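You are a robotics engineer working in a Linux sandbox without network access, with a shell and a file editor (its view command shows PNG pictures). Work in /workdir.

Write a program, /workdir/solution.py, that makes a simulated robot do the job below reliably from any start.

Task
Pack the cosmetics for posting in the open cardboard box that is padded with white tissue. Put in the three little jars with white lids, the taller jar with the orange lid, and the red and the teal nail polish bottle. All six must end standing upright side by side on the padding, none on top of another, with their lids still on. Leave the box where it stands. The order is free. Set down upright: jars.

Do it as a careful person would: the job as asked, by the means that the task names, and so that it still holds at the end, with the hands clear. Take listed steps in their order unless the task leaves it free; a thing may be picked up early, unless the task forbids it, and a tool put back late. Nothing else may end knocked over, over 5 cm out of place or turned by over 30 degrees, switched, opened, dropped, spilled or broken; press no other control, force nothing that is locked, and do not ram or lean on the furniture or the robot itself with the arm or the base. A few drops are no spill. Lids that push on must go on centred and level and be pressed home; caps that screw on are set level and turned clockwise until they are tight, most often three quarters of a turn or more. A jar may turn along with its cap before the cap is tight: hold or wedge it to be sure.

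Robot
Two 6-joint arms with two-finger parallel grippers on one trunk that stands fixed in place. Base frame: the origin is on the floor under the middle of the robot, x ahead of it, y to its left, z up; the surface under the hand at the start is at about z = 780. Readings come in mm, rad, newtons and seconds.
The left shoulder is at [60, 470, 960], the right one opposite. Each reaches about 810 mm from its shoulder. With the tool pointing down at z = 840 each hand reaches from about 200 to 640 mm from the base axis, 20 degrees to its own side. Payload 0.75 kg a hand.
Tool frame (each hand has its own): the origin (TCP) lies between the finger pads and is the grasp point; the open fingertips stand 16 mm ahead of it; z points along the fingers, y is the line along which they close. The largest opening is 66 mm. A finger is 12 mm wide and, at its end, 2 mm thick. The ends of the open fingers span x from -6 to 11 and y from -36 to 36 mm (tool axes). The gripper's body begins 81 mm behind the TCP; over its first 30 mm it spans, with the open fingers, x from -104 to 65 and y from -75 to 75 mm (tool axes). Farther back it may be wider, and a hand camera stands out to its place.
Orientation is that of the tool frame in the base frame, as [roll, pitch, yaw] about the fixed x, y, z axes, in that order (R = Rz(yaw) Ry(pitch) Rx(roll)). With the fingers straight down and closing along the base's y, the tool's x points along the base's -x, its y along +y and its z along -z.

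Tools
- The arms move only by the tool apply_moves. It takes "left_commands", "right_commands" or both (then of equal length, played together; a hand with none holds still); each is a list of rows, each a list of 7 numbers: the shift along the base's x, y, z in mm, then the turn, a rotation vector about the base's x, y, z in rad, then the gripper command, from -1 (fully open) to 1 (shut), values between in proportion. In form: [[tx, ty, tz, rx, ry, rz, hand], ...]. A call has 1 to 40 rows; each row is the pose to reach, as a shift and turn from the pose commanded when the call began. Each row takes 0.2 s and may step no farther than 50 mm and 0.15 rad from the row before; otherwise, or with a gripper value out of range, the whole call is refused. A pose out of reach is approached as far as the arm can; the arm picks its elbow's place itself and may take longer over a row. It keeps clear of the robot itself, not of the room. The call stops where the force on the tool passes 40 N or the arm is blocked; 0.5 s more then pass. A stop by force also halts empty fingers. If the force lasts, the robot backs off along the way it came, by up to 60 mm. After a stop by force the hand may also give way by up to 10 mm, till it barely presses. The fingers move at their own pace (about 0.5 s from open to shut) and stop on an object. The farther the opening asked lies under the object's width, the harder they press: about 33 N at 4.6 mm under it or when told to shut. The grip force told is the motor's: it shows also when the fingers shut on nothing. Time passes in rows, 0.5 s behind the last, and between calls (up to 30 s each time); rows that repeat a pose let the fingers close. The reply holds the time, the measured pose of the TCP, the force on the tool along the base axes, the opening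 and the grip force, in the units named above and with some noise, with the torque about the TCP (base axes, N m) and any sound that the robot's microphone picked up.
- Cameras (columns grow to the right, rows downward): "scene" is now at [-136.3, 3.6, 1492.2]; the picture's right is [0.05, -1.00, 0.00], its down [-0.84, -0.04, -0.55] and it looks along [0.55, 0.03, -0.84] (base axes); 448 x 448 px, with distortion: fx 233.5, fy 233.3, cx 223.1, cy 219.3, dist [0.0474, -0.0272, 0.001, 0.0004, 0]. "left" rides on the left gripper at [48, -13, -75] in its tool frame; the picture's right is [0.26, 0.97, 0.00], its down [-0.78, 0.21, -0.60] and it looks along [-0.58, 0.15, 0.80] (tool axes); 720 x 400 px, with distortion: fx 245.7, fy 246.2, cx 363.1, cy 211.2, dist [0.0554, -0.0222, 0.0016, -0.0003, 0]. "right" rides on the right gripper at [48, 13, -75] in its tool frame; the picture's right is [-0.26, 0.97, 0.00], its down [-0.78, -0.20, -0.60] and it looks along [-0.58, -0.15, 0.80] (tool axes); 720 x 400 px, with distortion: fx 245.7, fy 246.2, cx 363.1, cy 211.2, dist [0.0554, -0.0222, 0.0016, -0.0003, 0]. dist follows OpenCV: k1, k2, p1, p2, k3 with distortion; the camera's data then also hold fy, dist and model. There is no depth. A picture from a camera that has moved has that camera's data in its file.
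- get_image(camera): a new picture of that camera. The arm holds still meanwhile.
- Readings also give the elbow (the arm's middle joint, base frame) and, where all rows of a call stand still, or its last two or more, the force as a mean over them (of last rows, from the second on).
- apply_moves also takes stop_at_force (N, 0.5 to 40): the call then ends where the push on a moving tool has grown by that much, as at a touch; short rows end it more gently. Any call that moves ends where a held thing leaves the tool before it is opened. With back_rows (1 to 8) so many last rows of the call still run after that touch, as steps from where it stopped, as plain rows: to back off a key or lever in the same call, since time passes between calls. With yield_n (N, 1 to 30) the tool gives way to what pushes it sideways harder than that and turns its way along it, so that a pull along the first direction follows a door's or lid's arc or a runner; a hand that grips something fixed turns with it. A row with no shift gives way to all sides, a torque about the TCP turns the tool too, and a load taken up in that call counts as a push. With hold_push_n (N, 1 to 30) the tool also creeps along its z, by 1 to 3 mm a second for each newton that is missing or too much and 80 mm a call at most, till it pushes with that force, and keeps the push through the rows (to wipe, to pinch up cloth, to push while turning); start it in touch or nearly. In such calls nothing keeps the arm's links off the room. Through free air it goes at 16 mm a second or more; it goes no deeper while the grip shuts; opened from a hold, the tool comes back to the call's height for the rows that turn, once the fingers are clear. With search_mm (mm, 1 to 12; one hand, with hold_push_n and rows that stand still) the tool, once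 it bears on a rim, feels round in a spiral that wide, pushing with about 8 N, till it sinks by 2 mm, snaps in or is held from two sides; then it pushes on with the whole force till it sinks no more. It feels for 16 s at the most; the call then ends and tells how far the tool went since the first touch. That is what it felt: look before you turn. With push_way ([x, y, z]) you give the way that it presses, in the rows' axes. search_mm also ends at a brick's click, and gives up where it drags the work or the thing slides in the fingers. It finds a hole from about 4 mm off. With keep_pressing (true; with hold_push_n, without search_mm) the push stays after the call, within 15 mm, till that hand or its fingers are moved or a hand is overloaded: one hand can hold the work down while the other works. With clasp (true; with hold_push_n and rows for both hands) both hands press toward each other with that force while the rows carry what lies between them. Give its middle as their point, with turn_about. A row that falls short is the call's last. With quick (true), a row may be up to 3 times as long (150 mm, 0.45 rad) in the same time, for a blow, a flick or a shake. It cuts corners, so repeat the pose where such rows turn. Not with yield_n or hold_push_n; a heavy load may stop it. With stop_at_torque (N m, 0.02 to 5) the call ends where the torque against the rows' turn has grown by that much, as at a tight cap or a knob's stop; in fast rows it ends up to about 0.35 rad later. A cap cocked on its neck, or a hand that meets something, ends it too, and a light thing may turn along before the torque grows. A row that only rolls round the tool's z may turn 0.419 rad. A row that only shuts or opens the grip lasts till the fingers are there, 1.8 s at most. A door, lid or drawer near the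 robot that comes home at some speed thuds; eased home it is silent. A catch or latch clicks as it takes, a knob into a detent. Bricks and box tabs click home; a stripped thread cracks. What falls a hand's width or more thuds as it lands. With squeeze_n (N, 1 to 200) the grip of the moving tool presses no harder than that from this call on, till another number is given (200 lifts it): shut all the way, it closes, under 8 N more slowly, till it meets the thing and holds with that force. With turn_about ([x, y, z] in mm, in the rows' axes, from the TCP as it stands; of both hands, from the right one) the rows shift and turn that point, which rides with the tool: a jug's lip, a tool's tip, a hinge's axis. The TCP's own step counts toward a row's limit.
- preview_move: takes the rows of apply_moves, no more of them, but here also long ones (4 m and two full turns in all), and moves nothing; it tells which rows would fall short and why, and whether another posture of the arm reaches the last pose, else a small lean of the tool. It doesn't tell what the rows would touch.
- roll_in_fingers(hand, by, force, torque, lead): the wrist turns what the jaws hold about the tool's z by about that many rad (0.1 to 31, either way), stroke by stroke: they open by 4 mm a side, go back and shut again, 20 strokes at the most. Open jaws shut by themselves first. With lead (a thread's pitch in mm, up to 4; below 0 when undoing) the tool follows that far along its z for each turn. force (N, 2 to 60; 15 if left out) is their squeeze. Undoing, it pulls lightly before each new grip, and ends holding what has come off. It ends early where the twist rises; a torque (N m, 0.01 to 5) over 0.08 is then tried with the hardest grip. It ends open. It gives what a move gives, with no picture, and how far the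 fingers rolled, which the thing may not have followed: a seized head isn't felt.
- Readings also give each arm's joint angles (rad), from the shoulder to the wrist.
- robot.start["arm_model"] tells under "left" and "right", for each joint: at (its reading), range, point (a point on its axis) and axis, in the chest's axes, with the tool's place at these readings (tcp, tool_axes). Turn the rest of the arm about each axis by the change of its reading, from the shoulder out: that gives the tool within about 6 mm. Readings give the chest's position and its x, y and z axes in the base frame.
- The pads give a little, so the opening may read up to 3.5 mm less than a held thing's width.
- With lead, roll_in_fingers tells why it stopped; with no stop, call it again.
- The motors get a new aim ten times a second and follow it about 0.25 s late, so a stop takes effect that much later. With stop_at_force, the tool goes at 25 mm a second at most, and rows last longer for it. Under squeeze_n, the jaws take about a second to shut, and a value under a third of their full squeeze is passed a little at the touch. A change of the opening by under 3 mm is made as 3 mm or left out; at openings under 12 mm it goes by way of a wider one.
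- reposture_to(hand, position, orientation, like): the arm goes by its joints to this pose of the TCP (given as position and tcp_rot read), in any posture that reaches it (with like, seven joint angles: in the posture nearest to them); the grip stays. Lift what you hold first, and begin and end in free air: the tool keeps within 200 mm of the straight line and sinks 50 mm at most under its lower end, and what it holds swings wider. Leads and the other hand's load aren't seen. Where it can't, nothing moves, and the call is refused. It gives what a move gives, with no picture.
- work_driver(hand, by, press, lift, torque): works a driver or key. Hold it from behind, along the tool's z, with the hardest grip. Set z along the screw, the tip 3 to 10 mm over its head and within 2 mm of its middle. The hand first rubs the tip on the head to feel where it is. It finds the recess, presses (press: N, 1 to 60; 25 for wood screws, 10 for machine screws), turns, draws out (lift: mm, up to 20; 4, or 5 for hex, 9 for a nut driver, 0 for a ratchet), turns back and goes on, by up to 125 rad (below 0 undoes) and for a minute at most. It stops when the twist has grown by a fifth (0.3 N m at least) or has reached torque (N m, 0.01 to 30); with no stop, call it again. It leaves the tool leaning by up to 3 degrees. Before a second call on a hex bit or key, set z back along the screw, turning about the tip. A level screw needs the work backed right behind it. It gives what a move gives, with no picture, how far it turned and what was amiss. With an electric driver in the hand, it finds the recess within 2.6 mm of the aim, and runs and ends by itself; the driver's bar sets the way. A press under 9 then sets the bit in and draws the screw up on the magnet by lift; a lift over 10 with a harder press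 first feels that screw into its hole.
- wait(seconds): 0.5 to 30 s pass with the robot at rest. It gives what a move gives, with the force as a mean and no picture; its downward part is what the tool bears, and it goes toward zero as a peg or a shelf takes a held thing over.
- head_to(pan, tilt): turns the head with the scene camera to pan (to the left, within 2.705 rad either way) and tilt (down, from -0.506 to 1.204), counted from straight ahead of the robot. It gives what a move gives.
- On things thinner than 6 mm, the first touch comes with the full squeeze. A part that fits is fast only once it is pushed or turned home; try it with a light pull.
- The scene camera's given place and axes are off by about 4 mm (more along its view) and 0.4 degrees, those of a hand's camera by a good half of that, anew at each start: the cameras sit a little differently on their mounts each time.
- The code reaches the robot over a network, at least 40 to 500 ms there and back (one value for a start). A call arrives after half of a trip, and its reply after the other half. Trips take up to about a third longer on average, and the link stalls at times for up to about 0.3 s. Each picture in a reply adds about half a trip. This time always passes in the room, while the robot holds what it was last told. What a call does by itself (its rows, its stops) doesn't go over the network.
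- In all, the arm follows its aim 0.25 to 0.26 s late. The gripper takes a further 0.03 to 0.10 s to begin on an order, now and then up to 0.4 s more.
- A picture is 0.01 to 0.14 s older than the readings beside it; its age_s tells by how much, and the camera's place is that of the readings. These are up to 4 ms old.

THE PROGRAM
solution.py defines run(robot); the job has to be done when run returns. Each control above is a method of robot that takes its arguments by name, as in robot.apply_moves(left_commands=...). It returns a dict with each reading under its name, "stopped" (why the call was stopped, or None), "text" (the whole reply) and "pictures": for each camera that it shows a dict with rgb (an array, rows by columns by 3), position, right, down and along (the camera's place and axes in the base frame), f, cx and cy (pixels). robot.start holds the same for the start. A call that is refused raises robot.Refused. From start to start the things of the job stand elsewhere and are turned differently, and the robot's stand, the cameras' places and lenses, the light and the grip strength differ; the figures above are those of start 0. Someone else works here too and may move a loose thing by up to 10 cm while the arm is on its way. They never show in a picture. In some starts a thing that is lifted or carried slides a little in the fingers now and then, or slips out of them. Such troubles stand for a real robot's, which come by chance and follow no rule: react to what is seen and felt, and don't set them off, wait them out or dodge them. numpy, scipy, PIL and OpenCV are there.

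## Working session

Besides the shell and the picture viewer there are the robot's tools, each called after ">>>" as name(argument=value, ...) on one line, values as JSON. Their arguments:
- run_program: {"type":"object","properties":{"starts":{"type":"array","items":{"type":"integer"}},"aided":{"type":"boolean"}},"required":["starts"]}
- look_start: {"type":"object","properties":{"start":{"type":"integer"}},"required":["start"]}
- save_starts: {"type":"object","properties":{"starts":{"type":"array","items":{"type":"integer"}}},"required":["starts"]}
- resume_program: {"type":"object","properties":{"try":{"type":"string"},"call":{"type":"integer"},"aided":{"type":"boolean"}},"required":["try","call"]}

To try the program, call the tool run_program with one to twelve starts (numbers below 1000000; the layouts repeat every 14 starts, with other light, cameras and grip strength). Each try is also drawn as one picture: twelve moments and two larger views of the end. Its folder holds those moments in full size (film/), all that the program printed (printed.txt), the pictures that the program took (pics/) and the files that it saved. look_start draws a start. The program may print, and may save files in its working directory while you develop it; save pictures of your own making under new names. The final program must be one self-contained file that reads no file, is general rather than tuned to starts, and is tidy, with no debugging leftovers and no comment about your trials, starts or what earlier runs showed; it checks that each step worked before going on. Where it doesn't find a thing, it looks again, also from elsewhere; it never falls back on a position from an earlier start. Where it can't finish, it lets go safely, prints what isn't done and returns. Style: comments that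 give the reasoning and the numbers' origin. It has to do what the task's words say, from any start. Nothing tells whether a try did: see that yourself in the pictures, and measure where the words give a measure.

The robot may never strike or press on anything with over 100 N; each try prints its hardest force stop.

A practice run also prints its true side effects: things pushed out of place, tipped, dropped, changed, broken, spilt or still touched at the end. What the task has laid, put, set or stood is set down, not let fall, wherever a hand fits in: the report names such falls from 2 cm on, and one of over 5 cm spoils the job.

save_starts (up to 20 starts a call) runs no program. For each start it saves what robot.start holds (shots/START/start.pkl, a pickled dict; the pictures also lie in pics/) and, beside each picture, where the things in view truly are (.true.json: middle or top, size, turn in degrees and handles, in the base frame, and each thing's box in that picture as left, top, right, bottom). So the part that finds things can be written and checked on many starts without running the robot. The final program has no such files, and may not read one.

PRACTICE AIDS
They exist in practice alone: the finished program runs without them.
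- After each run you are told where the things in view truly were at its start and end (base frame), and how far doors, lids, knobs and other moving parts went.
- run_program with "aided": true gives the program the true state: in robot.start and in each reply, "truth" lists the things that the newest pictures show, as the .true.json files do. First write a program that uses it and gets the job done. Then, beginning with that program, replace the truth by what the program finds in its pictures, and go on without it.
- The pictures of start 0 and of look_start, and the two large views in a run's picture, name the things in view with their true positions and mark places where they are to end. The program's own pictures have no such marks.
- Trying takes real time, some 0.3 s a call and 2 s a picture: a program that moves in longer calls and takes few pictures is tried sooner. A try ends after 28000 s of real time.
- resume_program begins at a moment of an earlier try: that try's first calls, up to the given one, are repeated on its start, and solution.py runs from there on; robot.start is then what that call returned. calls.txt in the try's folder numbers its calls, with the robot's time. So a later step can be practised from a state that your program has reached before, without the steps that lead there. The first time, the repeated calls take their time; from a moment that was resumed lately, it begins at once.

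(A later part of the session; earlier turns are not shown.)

View /workdir/pics/m.png

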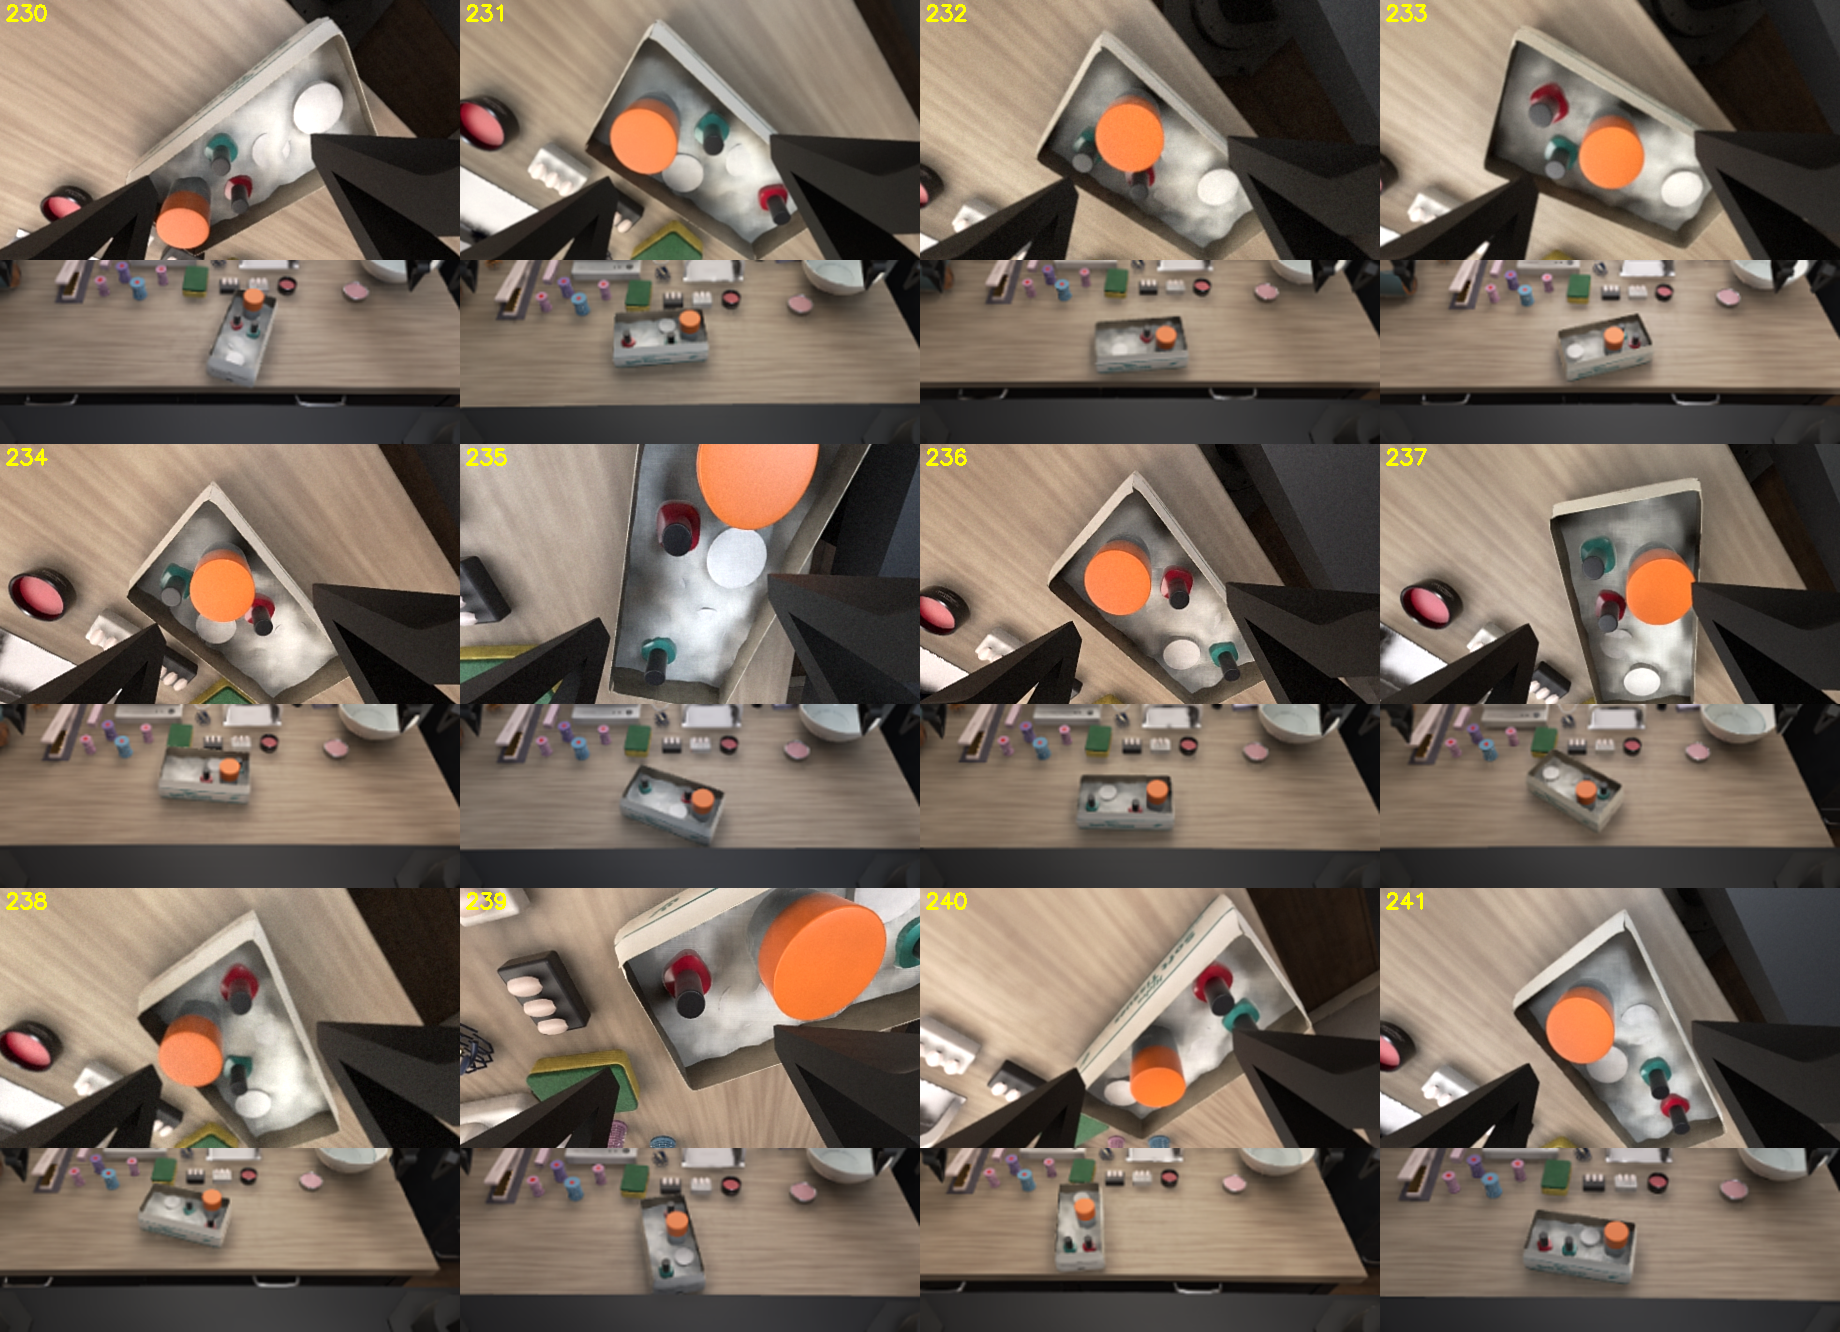

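```bash
cd /workdir && cmp solution.py exp/final_035.py && echo same && ls && ls exp | head -50 && ls tries 2>/dev/null | tail -30
```

```text
same
__pycache__
acc.py
an.py
an2.py
build.sh
bv.py
cal.py
col.py
col2.py
col3.py
col4.py
ed.py
exp
final.sh
fing.py
force.py
fr.py
fr2.py
fr3.py
fr4.py
fr5.py
held.py
last.py
lay.py
lib.py
main.py
mkresume.py
mont.py
moved.py
pics
plan0.py
pm.py
replay.py
replay2.py
replay3.py
replay4.py
runs
shots
showlog.py
slips.py
solution.py
sp.py
sp2.py
src
st.py
start0
sv.py
t1.py
t10.py
t11.py
t12.py
t13.py
t14.py
t15.py
t16.py
t17.py
t18.py
t19.py
t2.py
t20.py
t21.py
t22.py
t23.py
t24.py
t25.py
t26.py
t27.py
t28.py
t3.py
t4.py
t5.py
t6.py
t7.py
t8.py
t9.py
tl.py
v1.py
common.py
e1.py
e2.py
e3.py
e_job_v1.py
final_028.py
final_030.py
final_035.py
v2
v3
v4_src
v5_src
v6_src
v7_src
v8_src
zz_213.py
zz_lay.py
zz_resume.py
zz_scen.py
```

```bash
cd /workdir && sed -n 1,420p solution.py
```

```text
"""Pack six cosmetics upright, side by side, into the padded cardboard box.

The head camera finds the box and the items to about a centimetre. The arms'
readings are off by some millimetres and degrees, so each grasp and each descent
into the box is aimed with the camera of the hand that makes it. The hand is
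almost as wide as the box, so spots and hand poses are planned for all items
together. An item that slips out or has been moved is looked for again, and stood
up if it lies. Units: mm, rad, N; base frame unless said otherwise.
"""
import cv2
import numpy as np
from scipy.optimize import least_squares, linear_sum_assignment
from scipy.spatial.transform import Rotation

TABLE = 780.0                               # height of the table top, as given
# The box measures 232 x 118 x 72 mm, with walls of 5 mm and a bottom of 3 mm.
BOX_HALF = np.array([116.0, 59.0])          # half length and width, outside
BOX_INNER = BOX_HALF - 5
RIM, FLOOR = TABLE + 72, TABLE + 3          # things stand on the bottom, as the tissue gives way fully
TISSUE = TABLE + 36                         # it fills half the box and closes over what is lower
# The strip of table that the arms work on, as centre and half size: from the table's
# near edge to where the hands, pointing down, still reach its sides.
WORK_AREA = np.array([345.0, 0.0]), np.array([165.0, 430.0])
UP = np.array([0.0, 0.0, 1.0])
RNG = np.random.default_rng(0)


class Item:
    """One thing to pack: its measures, and what is known of it at present."""

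    def __init__(self, name, colours, body, cap, neck, height, grip):
        self.name, self.colours = name, colours      # of the body and of the lid or cap
        self.body, self.cap = body, cap      # half widths of the body and of the lid or cap
        self.neck, self.height = neck, height        # where the lid begins and ends
        self.grip = grip                     # height of the TCP above its foot when it is held
        self.bottle = cap < body
        self.colour = colours[0 if self.bottle else 1]           # the one that it is sought by
        self.radius = 1.16 * body if self.bottle else cap        # a bottle is a rounded square
        self.shows_in_box = FLOOR + height > TISSUE
        self.opening = 2 * cap + 17          # leaves the fingers room for the aim's error
        self.foot, self.axis = None, UP      # middle of its bottom, and the way to its top
        self.last = None                     # where it was when it was last known
        self.spot = None                     # where it is packed, in the box's axes
        self.in_doubt = False                # packed, but not seen standing afterwards
        self.bumps = []                      # spots where its way down was blocked
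        self.setbacks = 0
        self.searches = 0                    # fruitless ones since it was last seen

    def settle(self, foot, axis):
        self.foot, self.axis, self.last = foot, axis, (foot + axis * self.height / 2)[:2]

    @property
    def top(self):
        return self.foot + self.height * self.axis

    @property
    def lying(self):
        return self.foot is not None and self.axis[2] < 0.5

    @property
    def standing(self):
        return self.foot is not None and not self.lying

    def hull(self):
        """Its foot, its top, and rings of points round foot, neck and top."""
        angles = np.linspace(0, 2 * np.pi, 12, endpoint=False)
        rings = [np.c_[radius * np.cos(angles), radius * np.sin(angles), 0 * angles + z]
                 for radius, z in ((self.radius, 0), (self.radius, self.neck), (self.cap, self.height))]
        points = np.vstack([0 * UP, self.height * UP, *rings])
        return self.foot + points @ turn(np.cross(UP, self.axis) * np.pi / 2).T

    def prisms(self, foot, axis=UP):
        """Upright cylinders (x, y, radius, top) that cover it; feet may come as columns."""
        if axis[2] < 0.5:
            return [(*(foot + axis * along)[:2], self.radius, foot[2] + self.radius)
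                    for along in np.linspace(10, self.height - 10, 3)]
        cap = [(foot[0], foot[1], self.cap, foot[2] + self.height)]
        return cap + [(foot[0], foot[1], self.radius, foot[2] + self.neck)] * self.bottle


def cosmetics():
    """The items with their measured sizes, in packing order.

    Low ones go first, as the hand has to go deepest for them. The fingertips reach
    to 7 mm above a little jar's foot, to 4 mm above a bottle's shoulder, and past the tall jar's lid.
    """
    return [Item('lip balm', ('pink', 'white'), 18.5, 19, 12, 26, 23),
            Item('brow wax', ('brown', 'white'), 19.5, 20, 16, 30, 24),
            Item('eye cream', ('mint', 'white'), 21, 22, 26, 40, 30),
            Item('red nail polish', ('red', 'black'), 15.5, 9, 40, 72, 60),
            Item('teal nail polish', ('teal', 'black'), 15.5, 9, 40, 72, 60),
            Item('night cream', ('pale', 'orange'), 22.5, 24.5, 67, 97, 72)]


def turn(vector):
    """Rotation matrix of a rotation vector, or matrices of many."""
    return Rotation.from_rotvec(vector).as_matrix()


def turn_vector(matrix):
    return Rotation.from_matrix(matrix).as_rotvec()


def wrap(angle, period=2 * np.pi):
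    return (angle + period / 2) % period - period / 2


def bearing(vector):
    return np.arctan2(vector[..., 1], vector[..., 0])


def box_to_base(box, spot):
    """Base x, y of points given in the axes of the box (x, y, yaw)."""
    return box[:2] + spot @ turn(UP * box[2])[:2, :2].T


def base_to_box(box, point):
    return (point[..., :2] - box[:2]) @ turn(UP * box[2])[:2, :2]


def rim_corners(box):
    return np.c_[box_to_base(box, BOX_HALF * [[1, 1], [1, -1], [-1, -1], [-1, 1]]), np.full(4, RIM)]


def in_box(box, point):
    return (abs(base_to_box(box, point)) < BOX_HALF).all(-1)


# ------------------------------------------------------------------- seeing

def step_up(value, at, width):
    """Soft threshold: 0 well under `at`, 1 well over it."""
    return 0.5 + 0.5 * np.tanh((value - at) / width)


class View:
    """One picture, freed of distortion, with its camera's pose and colour maps."""

    def __init__(self, picture, eye=None, axes=None):
        self.eye = np.array(picture['position'], float) if eye is None else eye
        self.axes = np.array([picture['right'], picture['down'], picture['along']], float).T if axes is None else axes
        self.focal = np.array([picture['f'], picture['fy']])
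        self.middle = np.array([picture['cx'], picture['cy']])
        lens = np.array([[picture['f'], 0, picture['cx']], [0, picture['fy'], picture['cy']], [0, 0, 1]])
        dist = np.array(picture['dist'], float)
        rgb = np.asarray(picture['rgb'], np.float32)
        self.rgb = cv2.GaussianBlur(cv2.undistort(rgb, lens, dist), (0, 0), 0.6)
        # 1 where the picture shows the room, 0 on its border and on the robot's own hand.
        self.free = (cv2.undistort(np.ones(rgb.shape[:2], np.float32), lens, dist) > 0.99).astype(np.float32)

    def read_colours(self):
        """Rate colours as log ratios to the wooden top, which cancels light and colour cast."""
        log = np.log(self.rgb + 8)
        grid = self.grid(*WORK_AREA, 6, TABLE)
        seen = self.sample(log, grid)[self.sample(self.free, grid) > 0.99]
        # Wood is neither dark nor neutral; the box, the floor and the robot are one or both.
        wood = seen[(seen.mean(1) > np.log(70)) & (seen[:, 0] - seen[:, 2] > 0.08)]
        wood = np.median(wood if len(wood) > 20 else log.reshape(-1, 3), axis=0)
        red, green, blue = (log - wood).transpose(2, 0, 1)
        bright, warm, tint = (red + green + blue) / 3, red - blue, green - (red + blue) / 2
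        # Thresholds lie half way between the wood (0) and each colour's own value.
        neutral = step_up(-warm, 0.08, 0.06) * step_up(warm, -0.45, 0.08) * step_up(-abs(tint), -0.1, 0.04)
        self.colour = {
            'pale': neutral * step_up(bright, -0.55, 0.15),
            'white': neutral * step_up(bright, 0.1, 0.15),
            'black': step_up(-np.maximum(red, green), 0.6, 0.25),
            'orange': step_up(warm, 0.35, 0.15) * step_up(tint + 0.25 * warm, -0.03, 0.07),
            'red': step_up(red - green, 0.5, 0.2) * step_up(-tint - 0.25 * warm, 0.0, 0.1),
            'teal': step_up(green - red, 0.4, 0.2),
            'pink': step_up(-tint, 0.1, 0.04) * step_up(bright, -0.3, 0.15),
            'brown': step_up(-bright, 0.18, 0.08) * step_up(warm, -0.12, 0.05),
            'mint': neutral * step_up(tint, 0.017, 0.008)}
        # For edges plain values are used, as logs would shift a blurred edge to its dark side.
        red, green, blue = (self.rgb / np.exp(wood)).transpose(2, 0, 1)
        self.grey = (red + green + blue) / 3
        black = -np.maximum(np.maximum(red, green), blue)
        self.cap_image = {'white': blue, 'orange': red - blue, 'red': black, 'teal': black}

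    def pixels(self, points):
        local = (points - self.eye) @ self.axes
        return self.middle + self.focal * local[..., :2] / np.maximum(local[..., 2:], 1.0)

    def sample(self, image, points):
        """Values of an image at a two-dimensional array of points in the room."""
        return cv2.remap(image, self.pixels(points).astype(np.float32), None, cv2.INTER_LINEAR)

    def hide(self, points, margin):
        """Mark what the convex body round these points covers, and `margin` px more."""
        hull = cv2.convexHull(self.pixels(points).clip(-5000, 5000).astype(np.int32))
        cv2.fillConvexPoly(self.free, hull, 0)
        cv2.polylines(self.free, [hull], True, 0, 2 * margin + 1)

    @staticmethod
    def grid(centre, half, pitch, z):
        steps = [np.arange(-n, n + 1) * pitch for n in np.ceil(np.broadcast_to(half, 2) / pitch)]
        x, y = np.meshgrid(centre[0] + steps[0], centre[1] + steps[1], indexing='ij')
        return np.dstack([x, y, np.full_like(x, z)])

    def match(self, colour, grid, inside, around):
        """For each grid point: the colour's share inside a shape less its share round it."""
        seen = self.sample(self.colour[colour] * self.free, grid)
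        kernel = inside / inside.sum() - around / around.sum()
        return cv2.filter2D(seen, -1, kernel.astype(np.float32), borderType=cv2.BORDER_REPLICATE)


def fit_outline(view, image, outline, guess, sigma, slack):
    """Fit a known outline to the edges of an image.

    outline(pose) gives points, their tangents (anticlockwise from above) and
    whether the image falls outward (1), rises (-1) or may do either (0). `sigma`
    is how far each number of the pose may be off the guess, `slack` how far (mm)
    the real edges may stray from the model.
    Returns the pose and the share of the visible outline that lies on edges.
    """
    guess, size = np.array(guess, float), len(guess)
    sigma = np.maximum(sigma, 1e-6)
    pose, share = guess.copy(), 0.0
    for spread in (1.0, 0.3, 0.1, 0.0):
        points, tangents, sign = outline(pose)
        at = view.pixels(points)
        along = view.pixels(points + 0.1 * tangents) - at
        normal = along[:, ::-1] * [-1, 1] / (np.linalg.norm(along, axis=1)[:, None] + 1e-9)
        # How many pixels each point moves outward for one sigma of each parameter.
        gain = np.array([((view.pixels(outline(pose + step / 100)[0]) - at) * normal).sum(1) * 100
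                         for step in np.diag(sigma)]).T
        band = 1.0 + slack * view.focal[0] / np.linalg.norm(points - view.eye, axis=1)
        span = min(np.median(2.5 * spread * np.linalg.norm(gain, axis=1) + 2 * band) + 2, 80)
        offsets = np.arange(-span, span, 0.5)
        lines = (at[:, None] + offsets[:, None] * normal[:, None]).astype(np.float32)
        free = cv2.remap(view.free, lines, None, cv2.INTER_LINEAR) > 0.99
        visible = free[:, len(offsets) // 2]
        if visible.sum() < 10:
            return guess, 0.0
        # The four strongest edges across each point, to a fraction of a pixel.
        slope = -np.gradient(cv2.GaussianBlur(cv2.remap(image, lines, None, cv2.INTER_CUBIC), (7, 1), 1.2), 0.5, axis=1)
        slope = np.where(sign[:, None] == 0, abs(slope), sign[:, None] * slope)
        before, here, after = slope[:, :-2], slope[:, 1:-1], slope[:, 2:]
        peak = np.where((here > before) & (here >= after) & free[:, 1:-1], here, 0).clip(0)
        where = offsets[1:-1] + 0.25 * (after - before) / np.maximum(2 * here - before - after, 1e-9)
        best = np.argsort(-peak, axis=1)[:, :4]
        peak, where = np.take_along_axis(peak, best, 1), np.take_along_axis(where, best, 1)
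        # Wood grain and noise slope by under 0.02 of the wood's brightness a pixel.
        weight = step_up(peak, 0.03, 0.015) * np.sqrt(peak / (peak[:, :1] + 1e-9))

        def support(shifts, width):
            miss = ((shifts @ gain.T)[..., None] - where) / width[:, None]
            return weight * (1 - miss ** 2).clip(0)

        # A random search finds the right edges; least squares then settles on them.
        start = (pose - guess) / sigma
        tries = np.vstack([np.zeros(size), RNG.normal(size=(1500 if spread else 0, size)) * spread])
        width = band + 0.3 * spread * np.linalg.norm(gain, axis=1)
        shift = tries[np.argmax(support(tries, width).max(2).sum(1) - ((start + tries) ** 2).sum(1))]
        for _ in range(4):
            near = support(shift, width)
            trust = near.max(1) * 4 / band ** 2
            target = where[np.arange(len(where)), near.argmax(1)]
            shift = np.linalg.solve(gain.T * trust @ gain + np.eye(size), gain.T @ (trust * target) - start)
        pose = pose + shift * sigma
        share = float(np.mean(support(shift, band).max(1)[visible] > 0.3))
    return pose, share


def fit_cap(view, item, top, sigma, far_sign=1):
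    """Fit an upright item's cap; the pose is the middle of its top and its relative oversize."""
    angles = np.linspace(0, 2 * np.pi, 48, endpoint=False)
    outward = np.c_[np.cos(angles), np.sin(angles), 0 * angles]
    facing = outward @ (view.eye - top) > item.cap
    # Toward the camera the cap ends at its neck, but the shaded side of a white lid is as dark as the wood.
    drop = np.outer(facing * (item.colour != 'white'), UP) * (item.height - item.neck)
    signs = np.where(facing, 1, far_sign)

    def outline(pose):
        return pose[:3] + outward * item.cap * (1 + pose[3]) - drop, np.cross(UP, outward), signs

    return fit_outline(view, view.cap_image[item.colour], outline, [*top, 0], sigma, 0.2)


def colour_share(view, item, top):
    """How much of an upright jar's lid, or of a bottle's upper body, shows the item's colour."""
    radius, z = (item.body, top[2] - item.height + 0.8 * item.neck) if item.bottle else (0.6 * item.cap, top[2])
    grid = view.grid(top, radius, radius / 8, z)
    free = view.sample(view.free, grid)
    share = (view.sample(view.colour[item.colour], grid) * free).sum() / (free.sum() + 1)
    return share * (3 if item.bottle else 1)         # cap and glints may cover most of a bottle


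def peaks(grid, score, centre, half):
    """The places within `half` of `centre` where a score peaks, with the scores, best first."""
    found = (score == cv2.dilate(score, np.ones((15, 15)))) & (score > 0.2)
    found &= (abs(grid[..., :2] - centre) <= half).all(2)
    order = np.argsort(-score[found])
    return list(zip(grid[found][order, :2], score[found][order]))


def patches(view, colour, radius, centre, half, z):
    """A 2 mm grid at this height, and how well a round patch of the colour suits each point."""
    grid = view.grid(centre, half + 34, 2.0, z)
    distance = np.linalg.norm(view.grid((0, 0), 34, 2.0, 0), axis=2)
    return grid, view.match(colour, grid, distance < radius, abs(distance - radius - 6) < 4).clip(0)


def search_standing(view, item, centre, half, floor):
    """Places where the colours suit the item standing on `floor`."""
    if item.bottle:                          # a coloured body under a black cap
        grid, body = patches(view, item.colour, item.body, centre, half, floor + item.neck / 2)
        _, cap = patches(view, 'black', item.cap, centre, half, floor + (item.neck + item.height) / 2)
        return peaks(grid, np.sqrt(body * (cap + 0.2)), centre, half)
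    height = item.height if item.colour == 'white' else (item.neck + item.height) / 2
    return peaks(*patches(view, item.colour, item.cap, centre, half, floor + height), centre, half)


def search_colour(view, item, centre, half):
    """Places where the item's own colour shows, whichever way up it is."""
    radius = item.body if item.bottle else 0.8 * item.cap
    return peaks(*patches(view, item.colour, radius, centre, half, TABLE + item.body), centre, half)


def sight(view, item, foot, within, depth=8, least=0.6):
    """The middle of the top of an item that stands near `foot`, or None if it doesn't show.

    `depth` is how far the camera's height may be off, `least` how much of the cap's outline must show.
    """
    places = [foot[:2]] + [xy for xy, _ in search_standing(view, item, foot[:2], within, foot[2])[:2]]
    top = None
    # A bottle's cap may mirror the lamp, and then its top can be lighter than what is behind it.
    for far_sign in (1, 0) if item.bottle else (1,):
        for xy in places:
            pose, share = fit_cap(view, item, np.r_[xy, foot[2] + item.height], [3, 3, depth, 0], far_sign)
            if share > least and colour_share(view, item, pose[:3]) > 0.3:
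                top, least = pose[:3], share
                if share > 0.6:              # a chance fit has edges along half of it or less
                    return top
    return top


def place_standing(view, group, box):
    """Place the items of one colour that the head's view shows standing beside the box.

    One that was known before counts only where it last was, and not once a hand has lost
    it: from so far off a moved or fallen thing is easily mistaken, and the hands will look for it.
    """
    first, rated = group[0], []
    for xy, score in search_standing(view, first, *WORK_AREA, TABLE):
        if score > 0.35 and not in_box(box, xy):
            size = 0.1 * (first.colour == 'white')
            pose, share = fit_cap(view, first, np.r_[xy, TABLE + first.height], [4, 4, 0, size])
            # A white thing that is not round, or not white all over, rates under a lid.
            if share > 0.5:
                rated.append((share * min(colour_share(view, first, pose[:3]), 1) + score / 3, pose))
    lids = [pose for _, pose in sorted(rated, key=lambda lid: -lid[0])[:len(group)]]
    # White lids differ only in size and height, and so in how large they look.
    costs, feet = np.zeros((len(group), len(lids))), {}
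    for i, item in enumerate(group):
        lost, item.foot = item.foot is None, None
        nearer = (view.eye[2] - TABLE - item.height) / (view.eye[2] - TABLE - first.height)
        for j, pose in enumerate(lids):
            feet[i, j] = np.r_[view.eye[:2] + (pose[:2] - view.eye[:2]) * nearer, TABLE]
            moved = item.last is not None and (lost or np.linalg.norm(feet[i, j][:2] - item.last) > 12)
            costs[i, j] = (1 + pose[3] - item.cap / first.cap / nearer) ** 2 + moved
    for i, j in zip(*linear_sum_assignment(costs)):
        if costs[i, j] < 1:
            group[i].settle(feet[i, j], UP)


def cylinder_depth(eyes, rays, axes, low, high, radius):
    """How far each ray goes to each cylinder, or infinity; `eyes` is the eye from each one's foot."""
    along, start = axes @ rays.T + 1e-6, (eyes * axes).sum(1, keepdims=True)
    a, b = 1 - along ** 2, eyes @ rays.T - start * along
    root = np.sqrt((b ** 2 - a * ((eyes ** 2).sum(1, keepdims=True) - start ** 2 - radius ** 2)).clip(0))
    ends = (low - start) / along, (high - start) / along
    near, far = np.maximum((-b - root) / a, np.minimum(*ends)), np.minimum((root - b) / a, np.maximum(*ends))
    return np.where(near < far, near, np.inf)


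def fit_lying(view, item, xy, floor):
    """Fit the item, on its side with its coloured part near `xy`, by comparing colours.

    Returns its foot, its axis and how like it the picture is there: 1 if body and cap
    both show their colours all over and nowhere round about, 0 or less if they don't.
    """
    grid = view.grid(xy, item.height, 2.0, floor + item.body)
    free = view.sample(view.free, grid) > 0.99
    rays = grid[free] - view.eye
    rays = (rays / np.linalg.norm(rays, axis=1)[:, None]).astype(np.float32)
    body, cap = (view.sample(view.colour[name], grid) for name in item.colours)
    if item.colours[0] == 'mint':            # which passes for white as well
        cap = cap * (1 - body)
    # A patch over twice as wide as the cap is something else, such as the dark floor beyond the table.
    body, cap = body[free], cv2.morphologyEx(cap, cv2.MORPH_TOPHAT, np.ones((int(2 * item.cap) | 1,) * 2))[free]
    middle = item.neck / 2 if item.bottle else (item.neck + item.height) / 2

    def render(poses, more=0):
        axes = np.c_[np.cos(poses[:, 2]), np.sin(poses[:, 2]), 0 * poses[:, 2]]
        feet = np.c_[poses[:, :2], np.full(len(poses), floor + item.body)] - middle * axes
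        depths = [cylinder_depth(np.float32(view.eye - feet), rays, np.float32(axes), low - more, high + more, r + more)
                  for low, high, r in ((0, item.neck, item.body), (item.neck, item.height, item.cap))]
        return feet, axes, depths[0] < depths[1], depths[1] < depths[0]

    poses = np.c_[np.tile(xy, (72, 1)), np.radians(np.arange(0, 360, 5))]
    for spread in (1.0, 0.6, 0.3, 0.15, 0.08):
        _, _, on_body, on_cap = render(poses)
        best = poses[np.argsort(on_body @ (0.5 - body) + on_cap @ (0.5 - cap))[:6]]
        poses = np.vstack([best, np.repeat(best, 11, 0) + RNG.normal(size=(66, 3)) * [7, 7, 0.3] * spread])
    feet, axes, on_body, on_cap = render(best[:1])
    around = np.logical_or(*render(best[:1], 7)[2:]) & ~np.logical_or(*render(best[:1], 2)[2:])
    if min(on_body.sum(), on_cap.sum(), around.sum()) < 30:
        return feet[0], axes[0], 0.0
    # Shadows and glare on the wood resemble the jars' bodies, so there only the lid's colour counts.
    stray = (np.maximum(body, cap) if item.bottle else cap)[around[0]].mean()
    return feet[0], axes[0], float(min(body[on_body[0]].mean(), cap[on_cap[0]].mean()) - stray)


def fit_box(view, box, sigma, pivot):
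    """Fit the box's rim: its x, y, z and yaw, and the camera's two tilts about the point `pivot`."""
    corners = np.array([[1, -1], [1, 1], [-1, 1], [-1, -1], [1, -1]]) * (BOX_INNER + 0.3)
    spots, tangents = [], []
    for a, b in zip(corners, corners[1:]):
        length = np.linalg.norm(b - a)
        for s in np.arange(8, length - 7, 5):
```

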